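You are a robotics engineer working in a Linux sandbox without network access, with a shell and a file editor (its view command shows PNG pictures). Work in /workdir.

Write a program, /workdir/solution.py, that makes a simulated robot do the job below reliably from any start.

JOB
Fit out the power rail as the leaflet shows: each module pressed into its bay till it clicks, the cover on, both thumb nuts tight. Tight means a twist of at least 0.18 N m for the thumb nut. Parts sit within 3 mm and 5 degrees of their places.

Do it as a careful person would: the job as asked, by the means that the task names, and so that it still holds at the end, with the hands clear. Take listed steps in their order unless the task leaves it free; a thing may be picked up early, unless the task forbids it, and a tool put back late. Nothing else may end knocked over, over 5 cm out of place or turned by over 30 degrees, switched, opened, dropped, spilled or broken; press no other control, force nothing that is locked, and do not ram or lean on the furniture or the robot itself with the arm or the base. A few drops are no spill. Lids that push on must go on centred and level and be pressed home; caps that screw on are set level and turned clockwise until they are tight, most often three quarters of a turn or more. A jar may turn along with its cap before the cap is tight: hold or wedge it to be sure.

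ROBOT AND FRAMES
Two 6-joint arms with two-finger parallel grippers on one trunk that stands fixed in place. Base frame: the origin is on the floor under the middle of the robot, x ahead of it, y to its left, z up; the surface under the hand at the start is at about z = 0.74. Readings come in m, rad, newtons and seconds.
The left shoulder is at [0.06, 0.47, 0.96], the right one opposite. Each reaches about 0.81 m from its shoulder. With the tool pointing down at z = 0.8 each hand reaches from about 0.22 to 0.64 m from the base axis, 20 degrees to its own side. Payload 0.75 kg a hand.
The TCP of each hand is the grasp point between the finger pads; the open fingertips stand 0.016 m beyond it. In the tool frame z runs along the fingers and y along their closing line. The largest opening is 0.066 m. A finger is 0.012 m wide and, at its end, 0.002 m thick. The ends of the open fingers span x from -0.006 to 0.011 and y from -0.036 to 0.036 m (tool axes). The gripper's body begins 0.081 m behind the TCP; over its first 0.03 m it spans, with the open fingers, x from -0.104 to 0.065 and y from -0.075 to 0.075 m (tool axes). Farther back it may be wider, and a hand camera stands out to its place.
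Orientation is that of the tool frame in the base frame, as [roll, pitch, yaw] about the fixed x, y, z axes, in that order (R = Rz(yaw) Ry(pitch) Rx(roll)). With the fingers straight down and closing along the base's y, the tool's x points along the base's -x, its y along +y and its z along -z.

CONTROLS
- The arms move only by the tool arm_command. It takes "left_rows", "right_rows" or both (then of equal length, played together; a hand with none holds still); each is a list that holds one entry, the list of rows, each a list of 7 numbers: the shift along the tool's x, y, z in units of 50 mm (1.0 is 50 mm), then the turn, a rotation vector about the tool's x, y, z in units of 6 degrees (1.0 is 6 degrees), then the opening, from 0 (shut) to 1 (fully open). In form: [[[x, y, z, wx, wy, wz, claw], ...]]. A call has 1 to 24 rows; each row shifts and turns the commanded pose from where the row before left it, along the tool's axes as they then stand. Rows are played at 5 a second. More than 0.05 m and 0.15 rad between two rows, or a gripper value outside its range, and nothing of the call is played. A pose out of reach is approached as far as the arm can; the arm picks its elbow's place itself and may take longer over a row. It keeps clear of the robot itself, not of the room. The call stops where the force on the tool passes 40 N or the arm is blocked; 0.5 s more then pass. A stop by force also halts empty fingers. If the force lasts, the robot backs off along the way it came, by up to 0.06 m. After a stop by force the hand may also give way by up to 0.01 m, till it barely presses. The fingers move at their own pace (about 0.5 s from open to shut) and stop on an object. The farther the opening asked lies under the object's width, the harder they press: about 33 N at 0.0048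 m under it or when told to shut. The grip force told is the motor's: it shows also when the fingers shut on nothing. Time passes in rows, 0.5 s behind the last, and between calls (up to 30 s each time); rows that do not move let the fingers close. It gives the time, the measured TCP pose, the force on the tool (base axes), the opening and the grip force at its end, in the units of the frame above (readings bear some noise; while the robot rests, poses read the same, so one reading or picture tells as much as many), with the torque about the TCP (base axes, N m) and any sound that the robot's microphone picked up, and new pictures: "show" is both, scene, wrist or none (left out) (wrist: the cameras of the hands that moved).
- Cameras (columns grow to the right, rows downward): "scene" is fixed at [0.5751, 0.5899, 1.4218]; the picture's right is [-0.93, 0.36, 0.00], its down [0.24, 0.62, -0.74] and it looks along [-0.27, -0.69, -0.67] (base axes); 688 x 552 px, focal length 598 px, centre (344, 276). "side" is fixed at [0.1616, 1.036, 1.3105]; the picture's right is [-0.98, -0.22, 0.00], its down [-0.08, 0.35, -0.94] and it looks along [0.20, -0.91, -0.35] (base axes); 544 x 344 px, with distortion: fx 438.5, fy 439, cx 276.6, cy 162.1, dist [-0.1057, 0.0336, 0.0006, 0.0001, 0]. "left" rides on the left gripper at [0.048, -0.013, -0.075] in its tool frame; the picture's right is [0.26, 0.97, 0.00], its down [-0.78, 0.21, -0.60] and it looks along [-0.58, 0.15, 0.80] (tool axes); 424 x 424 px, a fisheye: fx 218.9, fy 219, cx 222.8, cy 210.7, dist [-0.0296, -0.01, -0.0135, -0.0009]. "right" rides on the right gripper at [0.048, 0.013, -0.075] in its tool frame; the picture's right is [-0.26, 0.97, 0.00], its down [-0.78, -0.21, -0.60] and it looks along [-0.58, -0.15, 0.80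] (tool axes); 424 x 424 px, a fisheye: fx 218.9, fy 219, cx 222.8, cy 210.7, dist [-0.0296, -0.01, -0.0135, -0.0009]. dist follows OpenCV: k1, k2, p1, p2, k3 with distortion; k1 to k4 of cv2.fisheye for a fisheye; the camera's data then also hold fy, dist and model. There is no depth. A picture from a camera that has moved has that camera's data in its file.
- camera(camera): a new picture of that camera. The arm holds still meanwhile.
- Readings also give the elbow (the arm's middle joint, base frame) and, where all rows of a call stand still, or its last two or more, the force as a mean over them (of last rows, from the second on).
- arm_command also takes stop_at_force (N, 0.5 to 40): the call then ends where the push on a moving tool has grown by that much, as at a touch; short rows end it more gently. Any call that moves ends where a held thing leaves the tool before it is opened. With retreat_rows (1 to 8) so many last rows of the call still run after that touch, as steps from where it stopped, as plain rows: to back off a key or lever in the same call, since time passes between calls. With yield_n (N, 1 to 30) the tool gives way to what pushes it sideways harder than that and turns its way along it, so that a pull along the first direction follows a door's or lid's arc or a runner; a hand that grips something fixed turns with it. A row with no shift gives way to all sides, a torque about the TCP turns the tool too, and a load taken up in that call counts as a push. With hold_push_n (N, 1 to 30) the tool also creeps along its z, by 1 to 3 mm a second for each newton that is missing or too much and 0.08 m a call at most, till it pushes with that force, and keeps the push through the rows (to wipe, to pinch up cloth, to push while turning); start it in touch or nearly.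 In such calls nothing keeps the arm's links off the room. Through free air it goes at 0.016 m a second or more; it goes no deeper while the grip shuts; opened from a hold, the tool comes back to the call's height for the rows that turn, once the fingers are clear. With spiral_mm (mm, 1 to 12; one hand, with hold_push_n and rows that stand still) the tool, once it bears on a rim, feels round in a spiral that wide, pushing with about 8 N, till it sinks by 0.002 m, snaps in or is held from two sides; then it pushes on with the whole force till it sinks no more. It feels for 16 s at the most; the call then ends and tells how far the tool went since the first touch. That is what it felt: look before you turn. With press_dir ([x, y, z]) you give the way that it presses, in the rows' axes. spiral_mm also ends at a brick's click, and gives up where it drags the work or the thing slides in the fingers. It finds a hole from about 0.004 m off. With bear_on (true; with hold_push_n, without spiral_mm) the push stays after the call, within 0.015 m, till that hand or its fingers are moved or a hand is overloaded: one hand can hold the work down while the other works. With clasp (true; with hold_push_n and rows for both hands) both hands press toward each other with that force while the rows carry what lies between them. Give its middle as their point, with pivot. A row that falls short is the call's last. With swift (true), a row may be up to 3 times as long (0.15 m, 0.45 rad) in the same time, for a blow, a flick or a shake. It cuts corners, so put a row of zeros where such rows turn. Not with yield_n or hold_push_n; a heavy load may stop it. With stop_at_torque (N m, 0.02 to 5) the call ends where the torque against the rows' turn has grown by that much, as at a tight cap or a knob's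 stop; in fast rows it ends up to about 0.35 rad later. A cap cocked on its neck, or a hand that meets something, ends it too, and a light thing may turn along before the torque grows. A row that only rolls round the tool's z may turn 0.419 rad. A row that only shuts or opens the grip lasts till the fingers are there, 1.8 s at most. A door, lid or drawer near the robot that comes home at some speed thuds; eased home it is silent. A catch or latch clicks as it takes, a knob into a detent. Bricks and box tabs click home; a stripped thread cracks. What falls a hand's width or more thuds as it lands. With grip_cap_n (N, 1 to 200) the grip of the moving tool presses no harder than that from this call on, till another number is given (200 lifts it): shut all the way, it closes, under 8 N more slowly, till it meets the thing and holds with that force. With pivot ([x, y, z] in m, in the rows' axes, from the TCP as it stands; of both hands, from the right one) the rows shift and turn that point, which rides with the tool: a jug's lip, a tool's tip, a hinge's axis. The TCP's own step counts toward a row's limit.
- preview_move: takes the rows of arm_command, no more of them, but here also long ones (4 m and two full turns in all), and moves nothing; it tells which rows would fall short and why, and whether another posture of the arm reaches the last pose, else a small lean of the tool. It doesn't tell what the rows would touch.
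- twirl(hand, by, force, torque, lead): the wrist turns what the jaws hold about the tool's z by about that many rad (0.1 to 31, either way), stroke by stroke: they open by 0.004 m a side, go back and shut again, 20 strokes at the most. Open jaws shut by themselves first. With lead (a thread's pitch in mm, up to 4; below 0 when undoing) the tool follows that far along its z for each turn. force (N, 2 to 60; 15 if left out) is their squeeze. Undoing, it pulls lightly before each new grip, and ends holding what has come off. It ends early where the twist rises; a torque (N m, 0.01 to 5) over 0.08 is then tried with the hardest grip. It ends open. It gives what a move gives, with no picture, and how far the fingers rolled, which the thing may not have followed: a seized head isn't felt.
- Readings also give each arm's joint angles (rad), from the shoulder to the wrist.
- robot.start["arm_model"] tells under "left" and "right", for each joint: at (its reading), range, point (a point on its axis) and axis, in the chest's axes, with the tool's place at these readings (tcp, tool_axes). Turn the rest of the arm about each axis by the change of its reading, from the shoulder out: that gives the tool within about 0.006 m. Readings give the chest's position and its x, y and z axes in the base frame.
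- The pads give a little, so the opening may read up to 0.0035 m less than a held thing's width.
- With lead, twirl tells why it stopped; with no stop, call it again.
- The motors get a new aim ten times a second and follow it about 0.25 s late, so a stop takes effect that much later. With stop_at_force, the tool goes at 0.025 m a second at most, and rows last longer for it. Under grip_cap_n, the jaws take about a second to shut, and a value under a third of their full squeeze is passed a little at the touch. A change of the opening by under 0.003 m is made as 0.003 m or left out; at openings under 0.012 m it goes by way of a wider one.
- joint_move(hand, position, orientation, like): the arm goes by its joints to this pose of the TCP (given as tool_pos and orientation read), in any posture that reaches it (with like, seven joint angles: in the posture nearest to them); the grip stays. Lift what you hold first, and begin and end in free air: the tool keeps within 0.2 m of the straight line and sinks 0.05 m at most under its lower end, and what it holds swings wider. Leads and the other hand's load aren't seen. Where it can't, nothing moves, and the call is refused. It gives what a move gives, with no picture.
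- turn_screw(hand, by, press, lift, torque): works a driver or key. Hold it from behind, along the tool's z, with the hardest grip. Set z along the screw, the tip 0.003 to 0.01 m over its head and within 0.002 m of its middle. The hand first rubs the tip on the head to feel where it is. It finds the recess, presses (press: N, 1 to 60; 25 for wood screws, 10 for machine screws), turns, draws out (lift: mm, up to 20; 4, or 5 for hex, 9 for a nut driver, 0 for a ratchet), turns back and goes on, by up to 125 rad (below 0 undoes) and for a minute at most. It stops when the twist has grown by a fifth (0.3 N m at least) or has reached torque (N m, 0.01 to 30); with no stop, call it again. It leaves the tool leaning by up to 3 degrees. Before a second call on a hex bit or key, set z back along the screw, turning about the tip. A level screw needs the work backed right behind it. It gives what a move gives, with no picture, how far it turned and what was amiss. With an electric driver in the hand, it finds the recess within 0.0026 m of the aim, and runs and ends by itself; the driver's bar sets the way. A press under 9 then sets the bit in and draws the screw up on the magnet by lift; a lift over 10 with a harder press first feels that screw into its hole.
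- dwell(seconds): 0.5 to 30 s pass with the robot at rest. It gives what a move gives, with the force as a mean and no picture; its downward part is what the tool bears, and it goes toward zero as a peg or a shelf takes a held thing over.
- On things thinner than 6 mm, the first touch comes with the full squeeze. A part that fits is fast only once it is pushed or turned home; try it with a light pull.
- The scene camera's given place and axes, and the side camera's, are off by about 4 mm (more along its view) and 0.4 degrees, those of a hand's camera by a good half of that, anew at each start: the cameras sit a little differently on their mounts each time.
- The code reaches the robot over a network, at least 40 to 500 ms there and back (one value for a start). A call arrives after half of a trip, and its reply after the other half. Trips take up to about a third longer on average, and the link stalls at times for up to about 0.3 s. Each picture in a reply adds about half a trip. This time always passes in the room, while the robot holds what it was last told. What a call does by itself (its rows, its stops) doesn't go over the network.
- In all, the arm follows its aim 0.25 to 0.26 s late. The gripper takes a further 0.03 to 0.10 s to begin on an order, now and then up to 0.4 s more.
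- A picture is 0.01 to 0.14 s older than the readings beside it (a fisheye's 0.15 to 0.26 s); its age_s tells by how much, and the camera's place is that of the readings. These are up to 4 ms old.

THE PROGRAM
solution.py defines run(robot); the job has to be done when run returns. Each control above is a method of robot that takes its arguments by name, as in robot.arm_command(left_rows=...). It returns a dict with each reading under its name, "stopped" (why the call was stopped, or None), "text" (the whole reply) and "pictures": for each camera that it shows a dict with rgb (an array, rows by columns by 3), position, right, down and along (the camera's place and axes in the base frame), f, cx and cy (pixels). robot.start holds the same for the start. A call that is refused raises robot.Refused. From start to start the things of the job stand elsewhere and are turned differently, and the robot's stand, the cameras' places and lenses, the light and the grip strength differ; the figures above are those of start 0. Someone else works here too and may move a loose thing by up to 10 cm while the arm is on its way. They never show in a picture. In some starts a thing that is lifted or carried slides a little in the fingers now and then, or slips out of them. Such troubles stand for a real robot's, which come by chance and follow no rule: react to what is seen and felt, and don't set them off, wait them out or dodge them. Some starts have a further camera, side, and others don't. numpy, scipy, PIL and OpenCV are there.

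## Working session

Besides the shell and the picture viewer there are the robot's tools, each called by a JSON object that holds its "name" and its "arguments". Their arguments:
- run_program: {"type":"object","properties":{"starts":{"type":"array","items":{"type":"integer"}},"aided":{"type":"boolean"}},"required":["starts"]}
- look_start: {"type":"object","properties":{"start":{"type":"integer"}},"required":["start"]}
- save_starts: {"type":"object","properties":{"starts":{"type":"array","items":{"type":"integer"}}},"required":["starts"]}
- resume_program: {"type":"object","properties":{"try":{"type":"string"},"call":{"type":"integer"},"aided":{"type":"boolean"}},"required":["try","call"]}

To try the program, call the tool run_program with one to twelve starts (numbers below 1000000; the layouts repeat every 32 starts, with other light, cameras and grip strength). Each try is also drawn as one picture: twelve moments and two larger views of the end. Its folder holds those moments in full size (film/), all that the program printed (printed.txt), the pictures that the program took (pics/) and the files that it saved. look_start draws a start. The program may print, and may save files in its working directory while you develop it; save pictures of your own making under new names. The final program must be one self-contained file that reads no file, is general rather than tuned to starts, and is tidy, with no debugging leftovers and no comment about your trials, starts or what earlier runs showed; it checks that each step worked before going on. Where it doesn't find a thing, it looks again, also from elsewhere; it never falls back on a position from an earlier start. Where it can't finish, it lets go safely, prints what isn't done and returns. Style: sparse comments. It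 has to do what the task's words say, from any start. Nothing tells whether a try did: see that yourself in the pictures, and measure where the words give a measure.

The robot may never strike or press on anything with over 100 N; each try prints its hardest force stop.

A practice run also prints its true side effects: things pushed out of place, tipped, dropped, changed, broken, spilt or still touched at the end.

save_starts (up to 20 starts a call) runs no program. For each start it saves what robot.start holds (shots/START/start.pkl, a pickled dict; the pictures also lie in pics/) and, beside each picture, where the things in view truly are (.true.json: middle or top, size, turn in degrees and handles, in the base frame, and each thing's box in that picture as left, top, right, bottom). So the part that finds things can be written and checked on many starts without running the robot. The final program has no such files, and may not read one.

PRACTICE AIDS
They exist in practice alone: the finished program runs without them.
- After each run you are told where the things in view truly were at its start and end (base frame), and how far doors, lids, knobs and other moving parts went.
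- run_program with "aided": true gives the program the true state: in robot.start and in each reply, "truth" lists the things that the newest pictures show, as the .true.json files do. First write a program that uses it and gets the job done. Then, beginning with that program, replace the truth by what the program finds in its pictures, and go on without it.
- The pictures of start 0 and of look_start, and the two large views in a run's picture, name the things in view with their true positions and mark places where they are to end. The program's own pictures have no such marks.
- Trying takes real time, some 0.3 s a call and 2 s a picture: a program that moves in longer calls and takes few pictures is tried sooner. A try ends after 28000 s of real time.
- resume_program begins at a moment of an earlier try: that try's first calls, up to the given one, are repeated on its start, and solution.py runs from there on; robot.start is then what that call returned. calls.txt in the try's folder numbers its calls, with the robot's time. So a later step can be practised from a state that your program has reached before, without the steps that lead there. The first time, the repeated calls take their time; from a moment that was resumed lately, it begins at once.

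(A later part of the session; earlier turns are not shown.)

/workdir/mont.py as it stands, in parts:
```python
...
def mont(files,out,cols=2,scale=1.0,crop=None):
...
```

{"name": "run_program", "arguments": {"starts": [207,208,209,211,212,215,216,217,218,220,221,222]}}

```text
start 207: the program ran to its end; ended at 1417 s after 748 calls; force stops 0; side effects: none; picture: runs/044_start207/film.png
truly, at the start (base frame, m): rail cover middle [0.385, -0.085, 0.766], turned -90.0 degrees; red switch module middle [0.568, -0.328, 0.768], turned -77.0 degrees; white mains module middle [0.484, 0.189, 0.773], turned 28.0 degrees; white mains module middle [0.462, -0.39, 0.773], turned 101.0 degrees; blue charging module middle [0.472, 0.108, 0.773], turned 77.0 degrees; thumb nut middle [0.36, 0.235, 0.75], turned -140.0 degrees; thumb nut middle [0.355, -0.326, 0.758], turned -174.0 degrees; power rail board middle [0.443, -0.085, 0.751], turned -90.0 degrees; power rail middle [0.503, -0.085, 0.781], turned -90.0 degrees
truly, at the end (base frame, m): rail cover middle [0.501, -0.087, 0.8], turned -91.0 degrees; red switch module middle [0.503, -0.011, 0.781], turned -91.0 degrees; white mains module middle [0.503, -0.062, 0.781], turned -91.0 degrees; white mains module middle [0.502, -0.113, 0.781], turned -91.0 degrees; blue charging module middle [0.501, -0.164, 0.781], turned -91.0 degrees; thumb nut middle [0.503, 0.037, 0.812], turned 112.0 degrees; thumb nut middle [0.499, -0.211, 0.812], turned -2.0 degrees; filler cap middle [0.358, -0.492, 0.748], turned 90.0 degrees; purple cutting middle [0.344, -0.572, 0.794], turned 170.0 degrees; gauge cap middle [0.433, -0.492, 0.766], turned 90.0 degrees; green cutting middle [0.41, -0.572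, 0.794], turned 90.0 degrees; purple cutting middle [0.476, -0.572, 0.794], turned -110.0 degrees; cutting block middle [0.443, -0.572, 0.75], turned -90.0 degrees; green cutting middle [0.542, -0.572, 0.794], turned -30.0 degrees; power rail board middle [0.443, -0.087, 0.751], turned -90.0 degrees; teal t-shirt middle [0.449, 0.71, 0.742], its own corners (two of the hem, then the upper outer ends) [[0.189, 0.528, 0.742], [0.189, 0.892, 0.743], [0.576, 0.985, 0.743], [0.576, 0.436, 0.743]], the middle of its top edge [0.673, 0.71, 0.742], 100% lying open
Trying again, as the thumb nut slipped out.
The modules are home, the cover is on and both thumb nuts are tight.

start 208: the program ran to its end; ended at 1446 s after 870 calls; force stops 0; side effects: none; picture: runs/044_start208/film.png
truly, at the start (base frame, m): rail cover middle [0.385, -0.085, 0.766], turned -90.0 degrees; red switch module middle [0.318, -0.273, 0.769], turned 145.0 degrees; white mains module middle [0.425, 0.113, 0.773], turned -112.0 degrees; white mains module middle [0.409, -0.275, 0.773], turned 169.0 degrees; blue charging module middle [0.403, 0.219, 0.773], turned 126.0 degrees; thumb nut middle [0.336, 0.237, 0.749], turned 73.0 degrees; thumb nut middle [0.491, -0.273, 0.758], turned 125.0 degrees; power rail middle [0.503, -0.085, 0.781], turned -90.0 degrees; power rail board middle [0.443, -0.085, 0.751], turned -90.0 degrees; power rail leaflet middle [0.704, -0.01, 0.873], turned -100.0 degrees; gauge cap middle [0.433, -0.492, 0.766], turned 90.0 degrees; filler cap middle [0.358, -0.492, 0.748], turned 90.0 degrees; purple cutting middle [0.344, -0.572, 0.794], turned 170.0 degrees; green cutting middle [0.41, -0.572, 0.794], turned 90.0 degrees
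truly, at the end (base frame, m): rail cover middle [0.498, -0.089, 0.8], turned -90.0 degrees; red switch module middle [0.498, -0.012, 0.781], turned -90.0 degrees; white mains module middle [0.498, -0.063, 0.781], turned -90.0 degrees; white mains module middle [0.499, -0.114, 0.781], turned -90.0 degrees; blue charging module middle [0.499, -0.165, 0.781], turned -90.0 degrees; thumb nut middle [0.497, 0.035, 0.812], turned -127.0 degrees; thumb nut middle [0.498, -0.213, 0.812], turned -19.0 degrees; filler cap middle [0.358, -0.492, 0.748], turned 90.0 degrees; purple cutting middle [0.344, -0.572, 0.794], turned 170.0 degrees; gauge cap middle [0.433, -0.492, 0.766], turned 90.0 degrees; green cutting middle [0.41, -0.572, 0.794], turned 90.0 degrees; purple cutting middle [0.476, -0.572, 0.794], turned -110.0 degrees; cutting block middle [0.443, -0.572, 0.75], turned -90.0 degrees; green cutting middle [0.542, -0.572, 0.794], turned -30.0 degrees; power rail board middle [0.443, -0.087, 0.751], turned -90.0 degrees; teal t-shirt middle [0.449, 0.71, 0.742], its own corners (two of the hem, then the upper outer ends) [[0.189, 0.528, 0.742], [0.189, 0.892, 0.743], [0.576, 0.985, 0.743], [0.576, 0.436, 0.743]], the middle of its top edge [0.673, 0.71, 0.742], 100% lying open
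Trying again, as the red module does not go into its bay.
Trying again, as the red module slipped out.
Trying again, as the red module has slid in the fingers.
The modules are home, the cover is on and both thumb nuts are tight.

start 209: the program ran to its end; ended at 1224 s after 737 calls; force stops 0; side effects: none; picture: runs/044_start209/film.png
truly, at the start (base frame, m): rail cover middle [0.385, -0.135, 0.766], turned -90.0 degrees; red switch module middle [0.535, -0.393, 0.773], turned -117.0 degrees; white mains module middle [0.316, 0.104, 0.769], turned 146.0 degrees; white mains module middle [0.447, -0.363, 0.773], turned 40.0 degrees; blue charging module middle [0.478, 0.199, 0.768], turned -72.0 degrees; thumb nut middle [0.396, 0.085, 0.758], turned -45.0 degrees; thumb nut middle [0.386, -0.359, 0.758], turned 10.0 degrees; power rail board middle [0.443, -0.135, 0.751], turned -90.0 degrees; power rail middle [0.503, -0.135, 0.781], turned -90.0 degrees; gauge cap middle [0.433, -0.542, 0.766], turned 90.0 degrees; power rail leaflet middle [0.721, -0.219, 0.873], turned -84.0 degrees; filler cap middle [0.358, -0.542, 0.748], turned 90.0 degrees; purple cutting middle [0.476, -0.622, 0.794], turned -110.0 degrees; green cutting middle [0.41, -0.622, 0.794], turned 90.0 degrees; green cutting middle [0.542, -0.622, 0.794], turned -30.0 degrees; purple cutting middle [0.344, -0.622, 0.794], turned 170.0 degrees
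truly, at the end (base frame, m): rail cover middle [0.495, -0.135, 0.8], turned -86.0 degrees; red switch module middle [0.491, -0.059, 0.781], turned -86.0 degrees; white mains module middle [0.498, -0.161, 0.781], turned -86.0 degrees; white mains module middle [0.495, -0.11, 0.781], turned -86.0 degrees; blue charging module middle [0.501, -0.212, 0.781], turned -86.0 degrees; thumb nut middle [0.487, -0.012, 0.812], turned -86.0 degrees; thumb nut middle [0.503, -0.259, 0.812], turned -166.0 degrees; filler cap middle [0.358, -0.542, 0.748], turned 90.0 degrees; purple cutting middle [0.344, -0.622, 0.794], turned 170.0 degrees; green cutting middle [0.41, -0.622, 0.794], turned 90.0 degrees; purple cutting middle [0.476, -0.622, 0.794], turned -110.0 degrees; cutting block middle [0.443, -0.622, 0.75], turned -90.0 degrees; teal t-shirt middle [0.449, 0.66, 0.742], its own corners (two of the hem, then the upper outer ends) [[0.189, 0.478, 0.742], [0.189, 0.842, 0.743], [0.576, 0.935, 0.743], [0.576, 0.386, 0.743]], the middle of its top edge [0.673, 0.66, 0.742], 100% lying open; power rail board middle [0.443, -0.135, 0.751], turned -90.0 degrees; green cutting middle [0.542, -0.622, 0.794], turned -30.0 degrees; power rail middle [0.495, -0.135, 0.781], turned -86.0 degrees
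Trying again, as the blue module has slid in the fingers.
The modules are home, the cover is on and both thumb nuts are tight.

start 211: the program ran to its end; ended at 1497 s after 908 calls; force stops 0; side effects: none; picture: runs/044_start211/film.png
truly, at the start (base frame, m): rail cover middle [0.435, -0.035, 0.766], turned -90.0 degrees; red switch module middle [0.543, -0.253, 0.773], turned 8.0 degrees; white mains module middle [0.615, 0.193, 0.769], turned 54.0 degrees; white mains module middle [0.436, -0.311, 0.773], turned -166.0 degrees; blue charging module middle [0.414, 0.242, 0.773], turned -7.0 degrees; thumb nut middle [0.513, 0.227, 0.758], turned -4.0 degrees; thumb nut middle [0.608, -0.27, 0.75], turned 142.0 degrees; propagator deck middle [0.388, -0.762, 0.753], turned -90.0 degrees; propagator trough middle [0.483, -0.762, 0.77], turned -90.0 degrees; purple cutting middle [0.394, -0.522, 0.794], turned 170.0 degrees; green cutting middle [0.46, -0.522, 0.794], turned 90.0 degrees; plant dome middle [0.583, -0.722, 0.786], turned 90.0 degrees; plant dome middle [0.583, -0.642, 0.786], turned 90.0 degrees; purple cutting middle [0.526, -0.522, 0.794], turned -110.0 degrees; cutting block middle [0.493, -0.522, 0.75], turned -90.0 degrees; filler cap middle [0.408, -0.442, 0.748], turned 90.0 degrees
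truly, at the end (base frame, m): rail cover middle [0.552, -0.032, 0.8], turned -90.0 degrees; red switch module middle [0.554, 0.044, 0.781], turned -90.0 degrees; white mains module middle [0.554, -0.007, 0.781], turned -90.0 degrees; white mains module middle [0.553, -0.058, 0.781], turned -90.0 degrees; blue charging module middle [0.553, -0.109, 0.781], turned -90.0 degrees; thumb nut middle [0.552, 0.091, 0.812], turned 71.0 degrees; thumb nut middle [0.552, -0.157, 0.812], turned -169.0 degrees; purple cutting middle [0.394, -0.522, 0.794], turned 170.0 degrees; filler cap middle [0.408, -0.442, 0.748], turned 90.0 degrees; green cutting middle [0.46, -0.522, 0.794], turned 90.0 degrees; gauge cap middle [0.483, -0.442, 0.766], turned 90.0 degrees; purple cutting middle [0.526, -0.522, 0.794], turned -110.0 degrees; cutting block middle [0.493, -0.522, 0.75], turned -90.0 degrees; green cutting middle [0.592, -0.522, 0.794], turned -30.0 degrees; plant dome middle [0.583, -0.642, 0.786], turned 90.0 degrees; propagator deck middle [0.388, -0.762, 0.753], turned -90.0 degrees
Trying again, as the red module slipped out.
Trying again, as the white module cannot be taken in the right way.
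The modules are home, the cover is on and both thumb nuts are tight.

start 212: the program ran to its end; ended at 1290 s after 805 calls; force stops 0; side effects: none; picture: runs/044_start212/film.png
truly, at the start (base frame, m): rail cover middle [0.435, -0.035, 0.766], turned -90.0 degrees; red switch module middle [0.368, -0.354, 0.768], turned -5.0 degrees; white mains module middle [0.617, 0.208, 0.769], turned 103.0 degrees; white mains module middle [0.504, -0.328, 0.773], turned -138.0 degrees; blue charging module middle [0.368, 0.247, 0.769], turned 22.0 degrees; thumb nut middle [0.567, 0.142, 0.758], turned 59.0 degrees; thumb nut middle [0.424, -0.205, 0.758], turned -93.0 degrees; power rail board middle [0.493, -0.035, 0.751], turned -90.0 degrees; power rail middle [0.553, -0.035, 0.781], turned -90.0 degrees
truly, at the end (base frame, m): rail cover middle [0.54, -0.034, 0.8], turned -88.0 degrees; red switch module middle [0.539, 0.043, 0.781], turned -88.0 degrees; white mains module middle [0.54, -0.008, 0.781], turned -88.0 degrees; white mains module middle [0.542, -0.059, 0.781], turned -88.0 degrees; blue charging module middle [0.543, -0.11, 0.781], turned -88.0 degrees; thumb nut middle [0.536, 0.09, 0.812], turned 54.0 degrees; thumb nut middle [0.543, -0.158, 0.812], turned 55.0 degrees; purple cutting middle [0.394, -0.522, 0.794], turned 170.0 degrees; filler cap middle [0.408, -0.442, 0.748], turned 90.0 degrees; green cutting middle [0.46, -0.522, 0.794], turned 90.0 degrees; gauge cap middle [0.483, -0.442, 0.766], turned 90.0 degrees; purple cutting middle [0.526, -0.522, 0.794], turned -110.0 degrees; cutting block middle [0.493, -0.522, 0.75], turned -90.0 degrees; green cutting middle [0.592, -0.522, 0.794], turned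 -30.0 degrees; propagator deck middle [0.388, -0.762, 0.753], turned -90.0 degrees
Trying again, as the white module has slid in the fingers.
The modules are home, the cover is on and both thumb nuts are tight.

start 215: the program ran to its end; ended at 1287 s after 760 calls; force stops 0; side effects: none; picture: runs/044_start215/film.png
truly, at the start (base frame, m): rail cover middle [0.435, 0.015, 0.766], turned -90.0 degrees; red switch module middle [0.563, -0.281, 0.773], turned 138.0 degrees; white mains module middle [0.478, 0.203, 0.773], turned -174.0 degrees; white mains module middle [0.466, -0.314, 0.769], turned 24.0 degrees; blue charging module middle [0.538, 0.34, 0.77], turned -138.0 degrees; thumb nut middle [0.402, 0.243, 0.758], turned 90.0 degrees; thumb nut middle [0.414, -0.155, 0.758], turned -178.0 degrees; power rail board middle [0.493, 0.015, 0.751], turned -90.0 degrees; power rail middle [0.553, 0.015, 0.781], turned -90.0 degrees; filler cap middle [0.408, -0.392, 0.748], turned 90.0 degrees; gauge cap middle [0.483, -0.392, 0.766], turned 90.0 degrees; purple cutting middle [0.394, -0.472, 0.794], turned 170.0 degrees; green cutting middle [0.46, -0.472, 0.794], turned 90.0 degrees
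truly, at the end (base frame, m): rail cover middle [0.544, 0.016, 0.8], turned -92.0 degrees; red switch module middle [0.548, 0.092, 0.781], turned -93.0 degrees; white mains module middle [0.546, 0.042, 0.781], turned -92.0 degrees; white mains module middle [0.544, -0.009, 0.781], turned -92.0 degrees; blue charging module middle [0.542, -0.06, 0.781], turned -92.0 degrees; thumb nut middle [0.549, 0.14, 0.812], turned 16.0 degrees; thumb nut middle [0.539, -0.108, 0.812], turned 103.0 degrees; purple cutting middle [0.394, -0.472, 0.794], turned 170.0 degrees; filler cap middle [0.408, -0.392, 0.748], turned 90.0 degrees; green cutting middle [0.46, -0.472, 0.794], turned 90.0 degrees; gauge cap middle [0.483, -0.392, 0.766], turned 90.0 degrees; purple cutting middle [0.526, -0.472, 0.794], turned -110.0 degrees; cutting block middle [0.493, -0.472, 0.75], turned -90.0 degrees; green cutting middle [0.592, -0.472, 0.794], turned -30.0 degrees; propagator deck middle [0.388, -0.712, 0.753], turned -90.0 degrees; plant dome middle [0.583, -0.592, 0.786], turned 90.0 degrees
Trying again, as the blue module does not go into its bay.
The modules are home, the cover is on and both thumb nuts are tight.

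start 216: the program ran to its end; ended at 1706 s after 1048 calls; force stops 0; side effects: none; picture: runs/044_start216/film.png
truly, at the start (base frame, m): rail cover middle [0.535, -0.085, 0.766], turned -90.0 degrees; red switch module middle [0.552, -0.314, 0.773], turned 154.0 degrees; white mains module middle [0.464, 0.224, 0.767], turned 74.0 degrees; white mains module middle [0.636, -0.386, 0.773], turned 7.0 degrees; blue charging module middle [0.567, 0.191, 0.773], turned -63.0 degrees; thumb nut middle [0.64, 0.091, 0.758], turned -151.0 degrees; thumb nut middle [0.471, -0.379, 0.753], turned -89.0 degrees; power rail board middle [0.593, -0.085, 0.751], turned -90.0 degrees; power rail middle [0.653, -0.085, 0.781], turned -90.0 degrees
truly, at the end (base frame, m): rail cover middle [0.637, -0.104, 0.8], turned -93.0 degrees; red switch module middle [0.643, -0.027, 0.781], turned -94.0 degrees; white mains module middle [0.637, -0.129, 0.781], turned -94.0 degrees; white mains module middle [0.64, -0.078, 0.781], turned -94.0 degrees; blue charging module middle [0.634, -0.18, 0.781], turned -94.0 degrees; thumb nut middle [0.645, 0.02, 0.812], turned -139.0 degrees; thumb nut middle [0.629, -0.228, 0.812], turned 30.0 degrees; purple cutting middle [0.494, -0.572, 0.794], turned 170.0 degrees; filler cap middle [0.508, -0.492, 0.748], turned 90.0 degrees; green cutting middle [0.56, -0.572, 0.794], turned 90.0 degrees; gauge cap middle [0.583, -0.492, 0.766], turned 90.0 degrees; cutting block middle [0.593, -0.572, 0.75], turned -90.0 degrees; purple cutting middle [0.626, -0.572, 0.794], turned -110.0 degrees
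Trying again, as the white module has slid in the fingers.
Trying again, as the white module has slid in the fingers.
Trying again, as the white module has slid in the fingers.
The modules are home, the cover is on and both thumb nuts are tight.

start 217: the program ran to its end; ended at 1236 s after 814 calls; force stops 0; side effects: none; picture: runs/044_start217/film.png
truly, at the start (base frame, m): rail cover middle [0.435, -0.135, 0.766], turned -90.0 degrees; red switch module middle [0.574, -0.42, 0.773], turned 154.0 degrees; white mains module middle [0.368, 0.113, 0.769], turned 119.0 degrees; white mains module middle [0.376, -0.438, 0.77], turned -38.0 degrees; blue charging module middle [0.606, 0.141, 0.771], turned -34.0 degrees; thumb nut middle [0.495, 0.126, 0.758], turned 138.0 degrees; thumb nut middle [0.546, -0.321, 0.758], turned -24.0 degrees; power rail board middle [0.493, -0.135, 0.751], turned -90.0 degrees; power rail middle [0.553, -0.135, 0.781], turned -90.0 degrees; power rail leaflet middle [0.737, -0.164, 0.873], turned -94.0 degrees; filler cap middle [0.408, -0.542, 0.748], turned 90.0 degrees; gauge cap middle [0.483, -0.542, 0.766], turned 90.0 degrees
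truly, at the end (base frame, m): rail cover middle [0.545, -0.133, 0.8], turned -85.0 degrees; red switch module middle [0.54, -0.056, 0.781], turned -85.0 degrees; white mains module middle [0.544, -0.107, 0.781], turned -85.0 degrees; white mains module middle [0.548, -0.158, 0.781], turned -85.0 degrees; blue charging module middle [0.552, -0.209, 0.781], turned -85.0 degrees; thumb nut middle [0.535, -0.009, 0.812], turned 96.0 degrees; thumb nut middle [0.555, -0.256, 0.812], turned -126.0 degrees; filler cap middle [0.408, -0.542, 0.748], turned 90.0 degrees; purple cutting middle [0.394, -0.622, 0.794], turned 170.0 degrees; gauge cap middle [0.483, -0.542, 0.766], turned 90.0 degrees; green cutting middle [0.46, -0.622, 0.794], turned 90.0 degrees; purple cutting middle [0.526, -0.622, 0.794], turned -110.0 degrees; cutting block middle [0.493, -0.622, 0.75], turned -90.0 degrees; power rail board middle [0.494, -0.134, 0.751], turned -90.0 degrees; teal t-shirt middle [0.499, 0.66, 0.742], its own corners (two of the hem, then the upper outer ends) [[0.239, 0.478, 0.742], [0.239, 0.842, 0.743], [0.626, 0.935, 0.743], [0.626, 0.386, 0.743]], the middle of its top edge [0.723, 0.66, 0.742], 100% lying open; green cutting middle [0.592, -0.622, 0.794], turned -30.0 degrees
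The modules are home, the cover is on and both thumb nuts are tight.

start 218: the program ran to its end; ended at 1481 s after 744 calls; force stops 0; side effects: none; picture: runs/044_start218/film.png
truly, at the start (base frame, m): rail cover middle [0.435, -0.035, 0.766], turned -90.0 degrees; red switch module middle [0.444, -0.267, 0.773], turned 36.0 degrees; white mains module middle [0.567, 0.251, 0.773], turned -150.0 degrees; white mains module middle [0.47, -0.36, 0.769], turned 171.0 degrees; blue charging module middle [0.417, 0.248, 0.773], turned 47.0 degrees; thumb nut middle [0.608, 0.157, 0.75], turned -129.0 degrees; thumb nut middle [0.563, -0.304, 0.758], turned -68.0 degrees; power rail board middle [0.493, -0.035, 0.751], turned -90.0 degrees; power rail middle [0.553, -0.035, 0.781], turned -90.0 degrees
truly, at the end (base frame, m): rail cover middle [0.547, -0.032, 0.8], turned -90.0 degrees; red switch module middle [0.548, 0.044, 0.781], turned -90.0 degrees; white mains module middle [0.548, -0.007, 0.781], turned -90.0 degrees; white mains module middle [0.548, -0.058, 0.781], turned -90.0 degrees; blue charging module middle [0.548, -0.109, 0.781], turned -90.0 degrees; thumb nut middle [0.546, 0.092, 0.812], turned -122.0 degrees; thumb nut middle [0.547, -0.156, 0.812], turned 10.0 degrees; purple cutting middle [0.394, -0.522, 0.794], turned 170.0 degrees; filler cap middle [0.408, -0.442, 0.748], turned 90.0 degrees; green cutting middle [0.46, -0.522, 0.794], turned 90.0 degrees; gauge cap middle [0.483, -0.442, 0.766], turned 90.0 degrees; purple cutting middle [0.526, -0.522, 0.794], turned -110.0 degrees; cutting block middle [0.493, -0.522, 0.75], turned -90.0 degrees; green cutting middle [0.592, -0.522, 0.794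], turned -30.0 degrees; plant dome middle [0.583, -0.642, 0.786], turned 90.0 degrees; propagator deck middle [0.388, -0.762, 0.753], turned -90.0 degrees
The modules are home, the cover is on and both thumb nuts are tight.

start 220: the program ran to its end; ended at 1240 s after 716 calls; force stops 0; side effects: none; picture: runs/044_start220/film.png
truly, at the start (base frame, m): rail cover middle [0.385, -0.135, 0.766], turned -90.0 degrees; red switch module middle [0.573, -0.363, 0.767], turned 175.0 degrees; white mains module middle [0.566, 0.083, 0.769], turned 123.0 degrees; white mains module middle [0.493, -0.424, 0.773], turned 12.0 degrees; blue charging module middle [0.356, 0.188, 0.77], turned 126.0 degrees; thumb nut middle [0.44, 0.082, 0.758], turned 47.0 degrees; thumb nut middle [0.38, -0.393, 0.758], turned -18.0 degrees; power rail board middle [0.443, -0.135, 0.751], turned -90.0 degrees; power rail middle [0.503, -0.135, 0.781], turned -90.0 degrees; power rail leaflet middle [0.702, -0.192, 0.873], turned -89.0 degrees; gauge cap middle [0.433, -0.542, 0.766], turned 90.0 degrees; filler cap middle [0.358, -0.542, 0.748], turned 90.0 degrees
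truly, at the end (base frame, m): rail cover middle [0.497, -0.135, 0.8], turned -87.0 degrees; red switch module middle [0.495, -0.059, 0.781], turned -87.0 degrees; white mains module middle [0.497, -0.11, 0.781], turned -87.0 degrees; white mains module middle [0.499, -0.161, 0.781], turned -87.0 degrees; blue charging module middle [0.502, -0.212, 0.781], turned -87.0 degrees; thumb nut middle [0.491, -0.011, 0.812], turned 97.0 degrees; thumb nut middle [0.502, -0.259, 0.812], turned -110.0 degrees; filler cap middle [0.358, -0.542, 0.748], turned 90.0 degrees; gauge cap middle [0.433, -0.542, 0.766], turned 90.0 degrees; purple cutting middle [0.344, -0.622, 0.794], turned 170.0 degrees; green cutting middle [0.41, -0.622, 0.794], turned 90.0 degrees; purple cutting middle [0.476, -0.622, 0.794], turned -110.0 degrees; cutting block middle [0.443, -0.622, 0.75], turned -90.0 degrees; teal t-shirt middle [0.449, 0.66, 0.742], its own corners (two of the hem, then the upper outer ends) [[0.189, 0.478, 0.742], [0.189, 0.842, 0.743], [0.576, 0.935, 0.743], [0.576, 0.386, 0.743]], the middle of its top edge [0.673, 0.66, 0.742], 100% lying open; power rail board middle [0.444, -0.134, 0.751], turned -90.0 degrees; green cutting middle [0.542, -0.622, 0.794], turned -30.0 degrees
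The modules are home, the cover is on and both thumb nuts are tight.

start 221: the program ran to its end; ended at 1230 s after 763 calls; force stops 0; side effects: none; picture: runs/044_start221/film.png
truly, at the start (base frame, m): rail cover middle [0.385, -0.135, 0.766], turned -90.0 degrees; red switch module middle [0.491, -0.425, 0.773], turned 18.0 degrees; white mains module middle [0.495, 0.092, 0.773], turned 26.0 degrees; white mains module middle [0.468, -0.323, 0.773], turned -73.0 degrees; blue charging module middle [0.409, 0.201, 0.768], turned 69.0 degrees; thumb nut middle [0.414, 0.045, 0.758], turned -29.0 degrees; thumb nut middle [0.366, -0.392, 0.758], turned 176.0 degrees; power rail board middle [0.443, -0.135, 0.751], turned -90.0 degrees; power rail middle [0.503, -0.135, 0.781], turned -90.0 degrees; power rail leaflet middle [0.685, -0.082, 0.873], turned -87.0 degrees
truly, at the end (base frame, m): rail cover middle [0.493, -0.135, 0.8], turned -85.0 degrees; red switch module middle [0.489, -0.058, 0.781], turned -85.0 degrees; white mains module middle [0.493, -0.109, 0.781], turned -85.0 degrees; white mains module middle [0.497, -0.16, 0.781], turned -85.0 degrees; blue charging module middle [0.501, -0.21, 0.781], turned -85.0 degrees; thumb nut middle [0.484, -0.011, 0.812], turned -68.0 degrees; thumb nut middle [0.504, -0.258, 0.812], turned 104.0 degrees; filler cap middle [0.358, -0.542, 0.748], turned 90.0 degrees; gauge cap middle [0.433, -0.542, 0.766], turned 90.0 degrees; purple cutting middle [0.344, -0.622, 0.794], turned 170.0 degrees; green cutting middle [0.41, -0.622, 0.794], turned 90.0 degrees; purple cutting middle [0.476, -0.622, 0.794], turned -110.0 degrees; cutting block middle [0.443, -0.622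, 0.75], turned -90.0 degrees; teal t-shirt middle [0.449, 0.66, 0.742], its own corners (two of the hem, then the upper outer ends) [[0.189, 0.478, 0.742], [0.189, 0.842, 0.743], [0.576, 0.935, 0.743], [0.576, 0.386, 0.743]], the middle of its top edge [0.673, 0.66, 0.742], 100% lying open; green cutting middle [0.542, -0.622, 0.794], turned -30.0 degrees; power rail board middle [0.443, -0.134, 0.751], turned -90.0 degrees
The modules are home, the cover is on and both thumb nuts are tight.

start 222: the program ran to its end; ended at 1473 s after 846 calls; force stops 0; side effects: none; picture: runs/044_start222/film.png
truly, at the start (base frame, m): rail cover middle [0.385, -0.035, 0.766], turned -90.0 degrees; red switch module middle [0.54, -0.295, 0.773], turned -49.0 degrees; white mains module middle [0.404, 0.187, 0.773], turned -164.0 degrees; white mains module middle [0.412, -0.234, 0.773], turned 172.0 degrees; blue charging module middle [0.407, 0.297, 0.768], turned 12.0 degrees; thumb nut middle [0.468, 0.262, 0.758], turned -53.0 degrees; thumb nut middle [0.462, -0.309, 0.758], turned 77.0 degrees; power rail board middle [0.443, -0.035, 0.751], turned -90.0 degrees; power rail middle [0.503, -0.035, 0.781], turned -90.0 degrees; power rail leaflet middle [0.688, 0.057, 0.873], turned -88.0 degrees
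truly, at the end (base frame, m): rail cover middle [0.502, -0.034, 0.8], turned -91.0 degrees; red switch module middle [0.506, 0.042, 0.781], turned -92.0 degrees; white mains module middle [0.504, -0.009, 0.781], turned -92.0 degrees; white mains module middle [0.503, -0.06, 0.781], turned -92.0 degrees; blue charging module middle [0.501, -0.111, 0.781], turned -92.0 degrees; thumb nut middle [0.506, 0.09, 0.812], turned 107.0 degrees; thumb nut middle [0.498, -0.158, 0.812], turned 138.0 degrees; purple cutting middle [0.344, -0.522, 0.794], turned 170.0 degrees; filler cap middle [0.358, -0.442, 0.748], turned 90.0 degrees; green cutting middle [0.41, -0.522, 0.794], turned 90.0 degrees; gauge cap middle [0.433, -0.442, 0.766], turned 90.0 degrees; purple cutting middle [0.476, -0.522, 0.794], turned -110.0 degrees; cutting block middle [0.443, -0.522, 0.75], turned -90.0 degrees; green cutting middle [0.542, -0.522, 0.794], turned -30.0 degrees; plant dome middle [0.533, -0.642, 0.786], turned 90.0 degrees; propagator deck middle [0.338, -0.762, 0.753], turned -90.0 degrees
Trying again, as the white module slipped out.
Trying again, as the white module slipped out.
Trying again, as the white module has slid in the fingers.
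The modules are home, the cover is on and both thumb nuts are tight.
```

```bash
cd /workdir && cmp solution.py /tmp/final_a.py && cmp solution.py runs/044_start222/solution.py && echo "same build"; ls runs/044_start207 runs/044_start207/film; ls runs/044_start207/pics | tail -5; for d in runs/044_*; do echo $d $(grep -ci "thud" $d/calls.txt) $(grep -ci "snap" $d/calls.txt); done; tail -3 runs/044_start207/calls.txt | cut -c1-250; cat mont.py | head -30
```

```text
same build
runs/044_start207:
calls.txt
film
film.png
pics
printed.txt
solution.py

runs/044_start207/film:
00_0s.png
01_44s.png
02_100s.png
03_145s.png
04_236s.png
05_326s.png
06_509s.png
07_703s.png
08_869s.png
09_1021s.png
10_1266s.png
11_1417s.png
775_right.png
793_right.json
793_right.png
806_right.json
806_right.png
runs/044_start207 0 0
runs/044_start208 0 0
runs/044_start209 0 0
runs/044_start211 0 0
runs/044_start212 0 0
runs/044_start215 0 0
runs/044_start216 0 0
runs/044_start217 0 0
runs/044_start218 0 0
runs/044_start220 0 0
runs/044_start221 0 0
runs/044_start222 0 0
746 1412.2 s arm_command
747 1413.7 s arm_command
748 1416.8 s arm_command
import sys,cv2,numpy as np
def mont(files,out,cols=2,scale=1.0,crop=None):
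    ims=[]
    for f in files:
        im=cv2.imread(f) if isinstance(f,str) else f
        if crop: im=im[crop[1]:crop[3],crop[0]:crop[2]]
        if scale!=1: im=cv2.resize(im,None,fx=scale,fy=scale,interpolation=cv2.INTER_CUBIC if scale>1 else cv2.INTER_AREA)
        ims.append(im)
    h=max(i.shape[0] for i in ims); w=max(i.shape[1] for i in ims)
    rows=(len(ims)+cols-1)//cols
    M=np.zeros((rows*h,cols*w,3),np.uint8)
    for k,i in enumerate(ims):
        M[k//cols*h:k//cols*h+i.shape[0],k%cols*w:k%cols*w+i.shape[1]]=i
    cv2.imwrite(out,M)
if __name__=='__main__':
    mont(sys.argv[4:],sys.argv[1],int(sys.argv[2]),float(sys.argv[3]))
```

View /workdir/runs/044_start216/film.png

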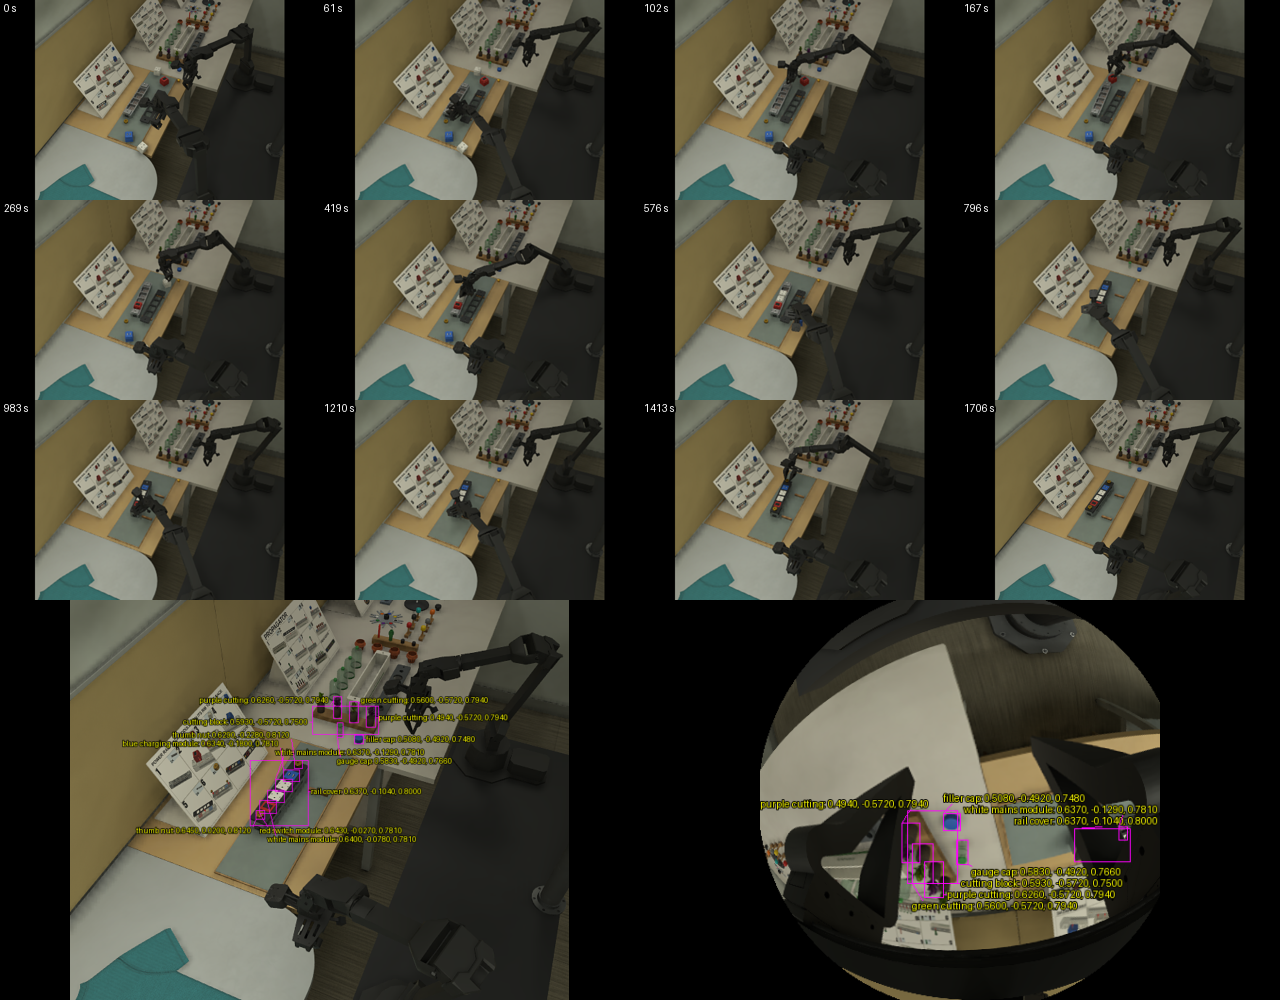

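```bash
cd /workdir && python3 - <<'EOF'
import glob,cv2,numpy as np
from mont import mont
ims=[]
for d in sorted(glob.glob('runs/044_*')):
    f=sorted(glob.glob(d+'/pics/*.png'),key=lambda p:int(p.split('/')[-1].split('_')[0]))[-1]
    im=cv2.resize(cv2.imread(f)[110:290,60:390],None,fx=1.9,fy=1.9,interpolation=cv2.INTER_CUBIC)
    cv2.putText(im,d[-3:],(5,22),0,.7,(0,255,255),2); ims.append(im)
mont(ims,'v/end044.png',3)
EOF
```

```text
(no output)
```

View /workdir/v/end044.png

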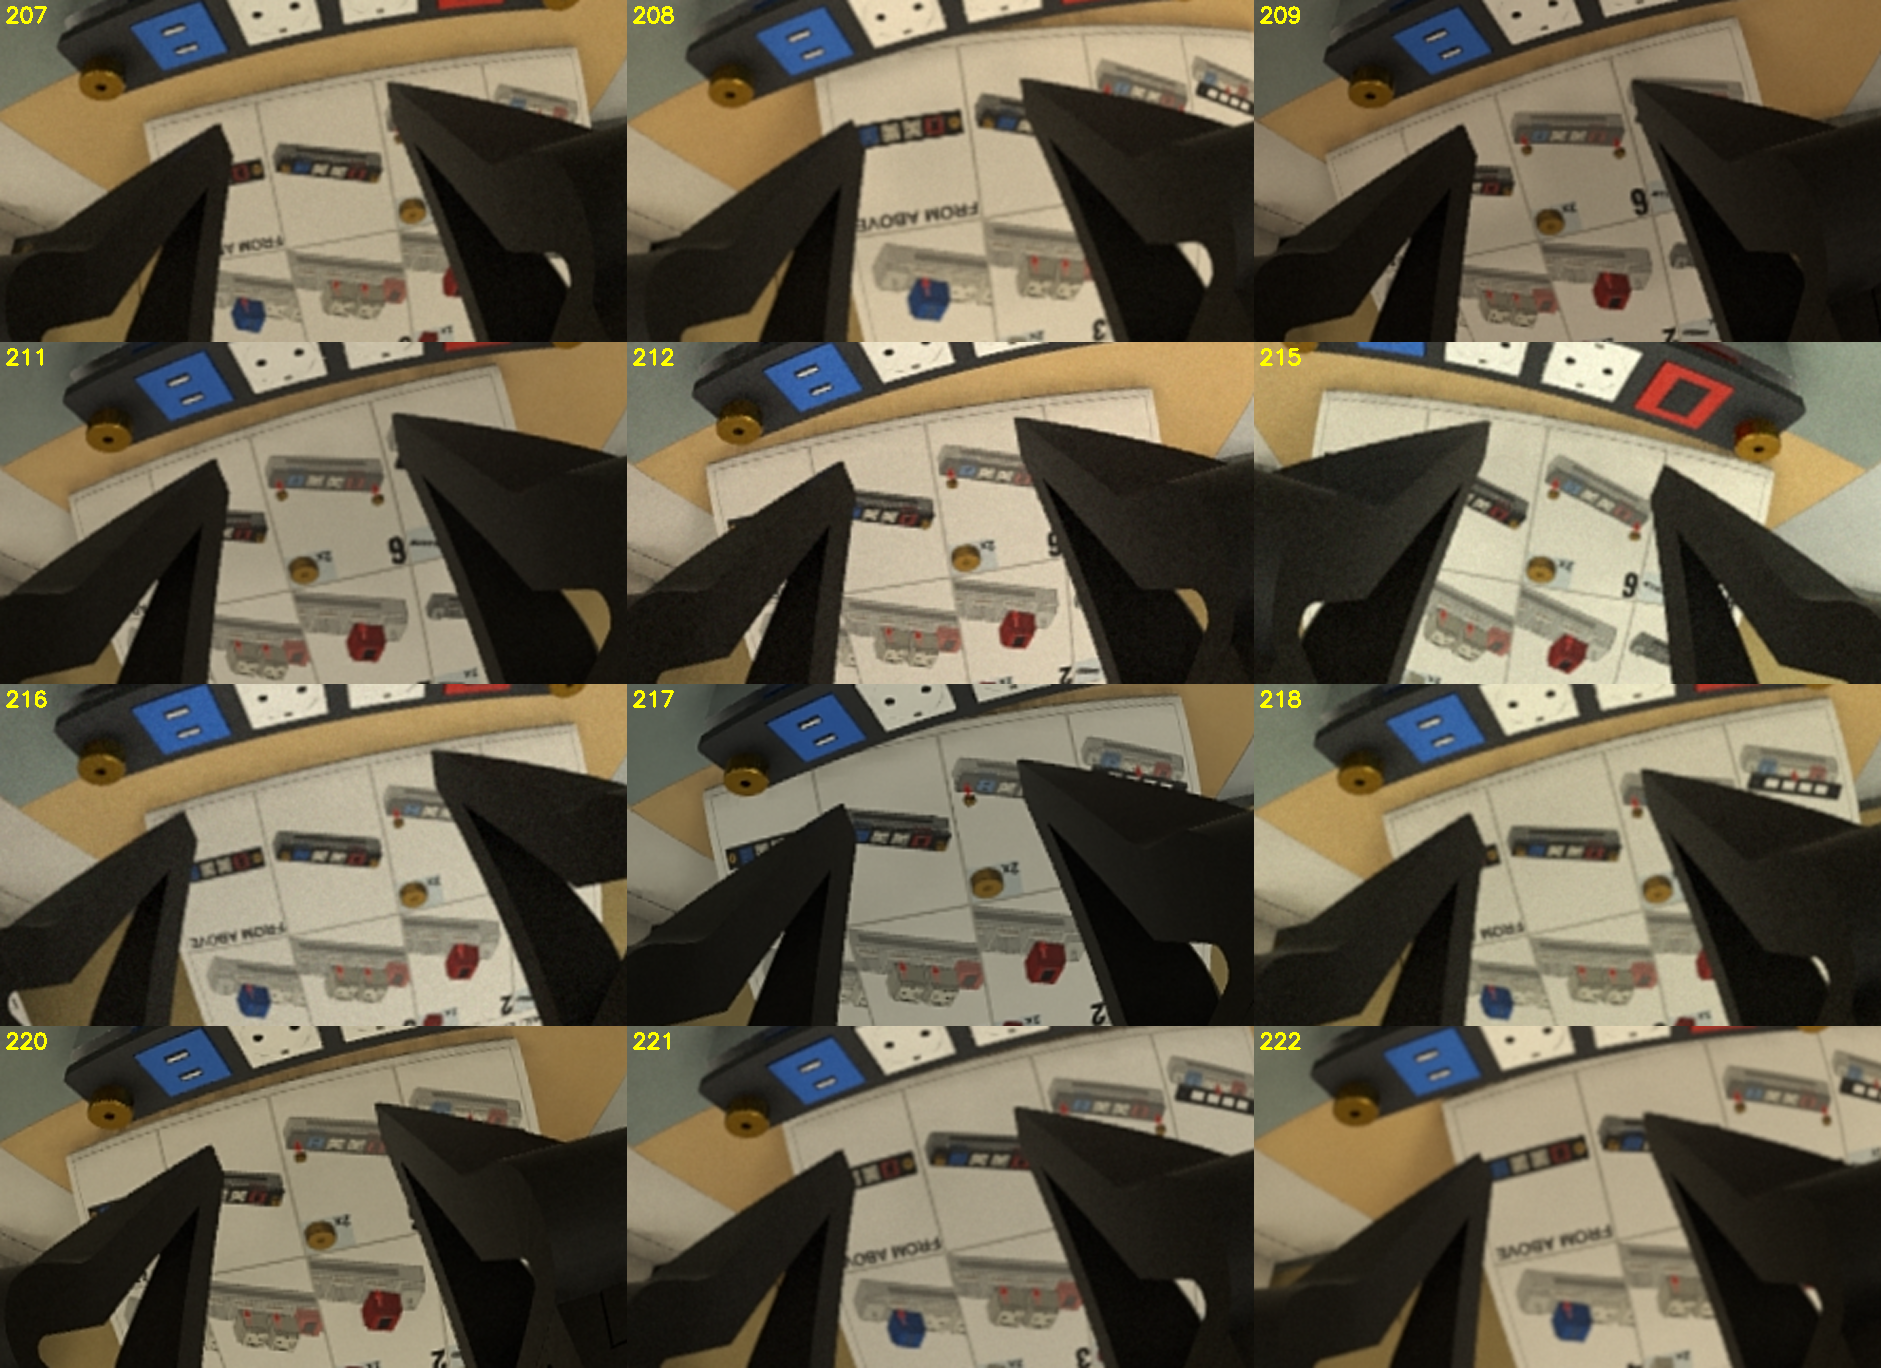

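```bash
cd /workdir && python3 - <<'EOF'
import glob,cv2,numpy as np
from mont import mont
ims=[]
for d in sorted(glob.glob('runs/044_*')):
    f=sorted(glob.glob(d+'/pics/*.png'),key=lambda p:int(p.split('/')[-1].split('_')[0]))[-1]
    im=cv2.resize(cv2.imread(f)[55:185,65:395],None,fx=1.9,fy=1.9,interpolation=cv2.INTER_CUBIC)
    cv2.putText(im,d[-3:],(5,22),0,.7,(0,255,255),2); ims.append(im)
mont(ims,'v/end044.png',3)
EOF
cat runs/044_*/printed.txt | sort | uniq -c | sort -rn; for d in runs/044_*; do echo -n "${d: -3}:$(grep -c Trying $d/printed.txt) "; done
```

```text
     12 The modules are home, the cover is on and both thumb nuts are tight.
      5 Trying again, as the white module has slid in the fingers.
      2 Trying again, as the white module slipped out.
      2 Trying again, as the red module slipped out.
      1 Trying again, as the white module cannot be taken in the right way.
      1 Trying again, as the thumb nut slipped out.
      1 Trying again, as the red module has slid in the fingers.
      1 Trying again, as the red module does not go into its bay.
      1 Trying again, as the blue module has slid in the fingers.
      1 Trying again, as the blue module does not go into its bay.
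207:1 208:3 209:1 211:2 212:1 215:1 216:3 217:0 218:0 220:0 221:0 222:3 
```

View /workdir/v/end044.png

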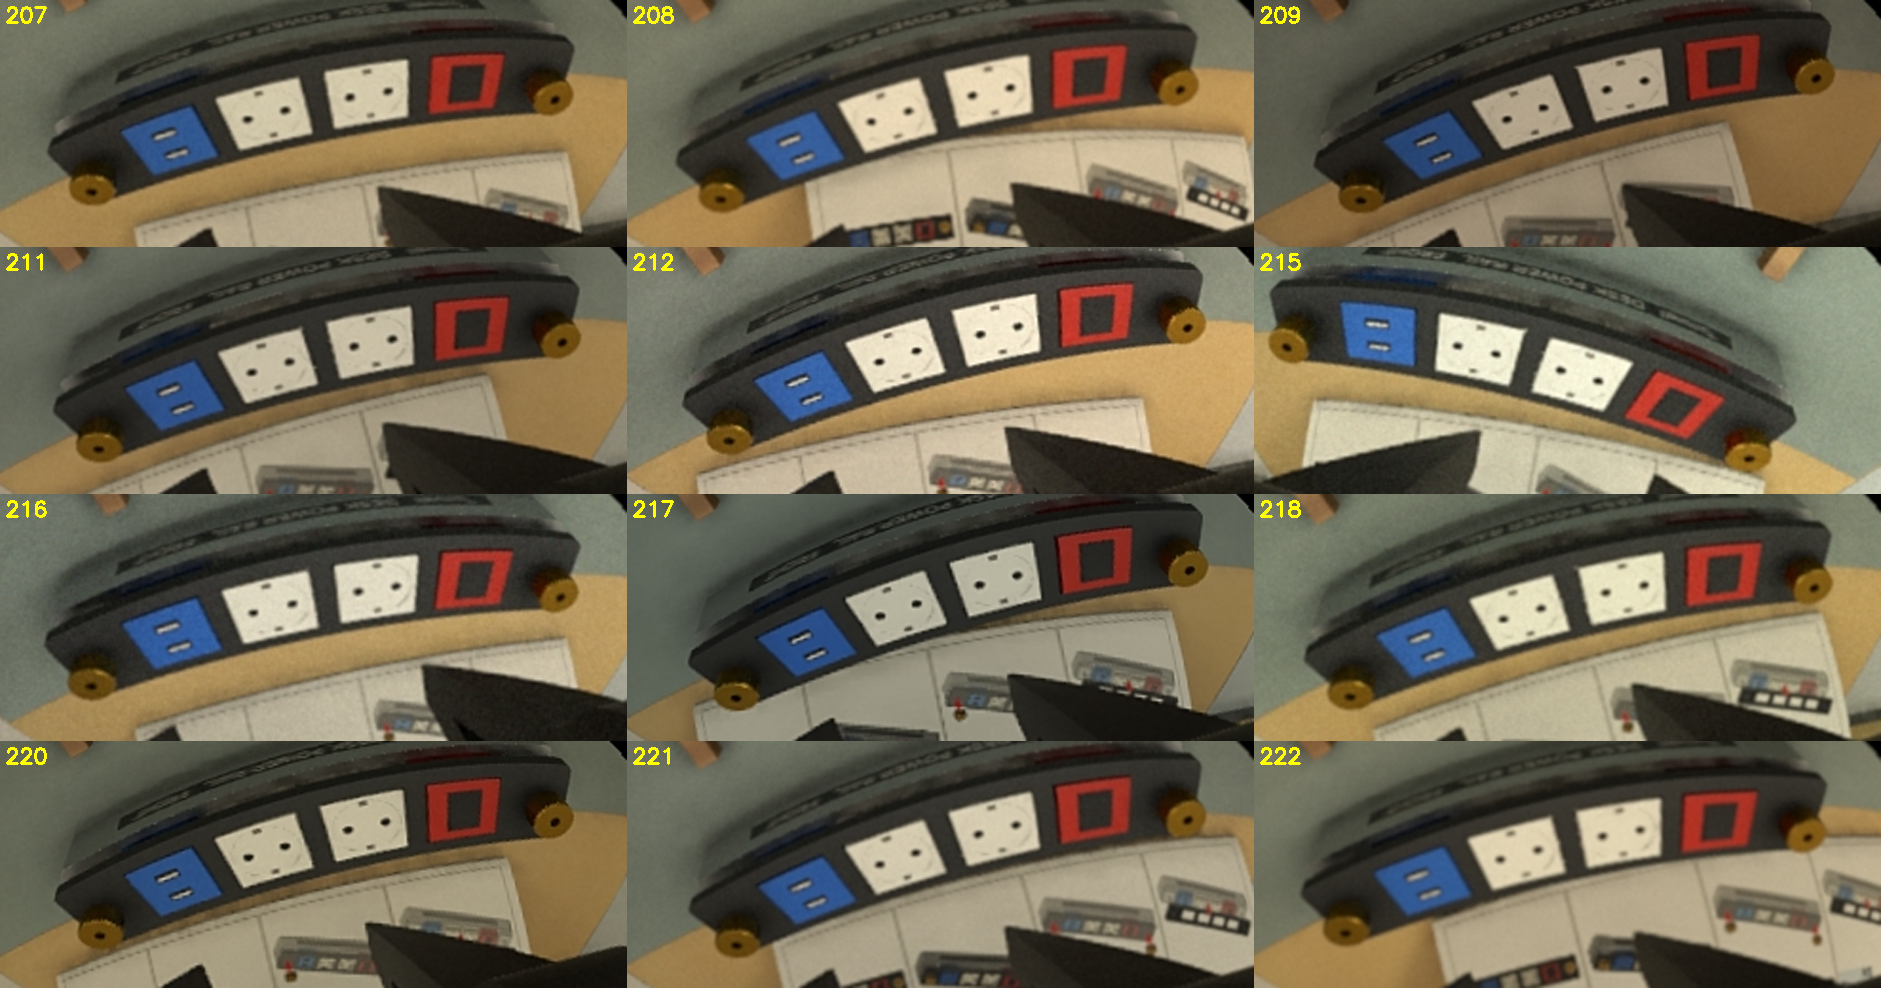

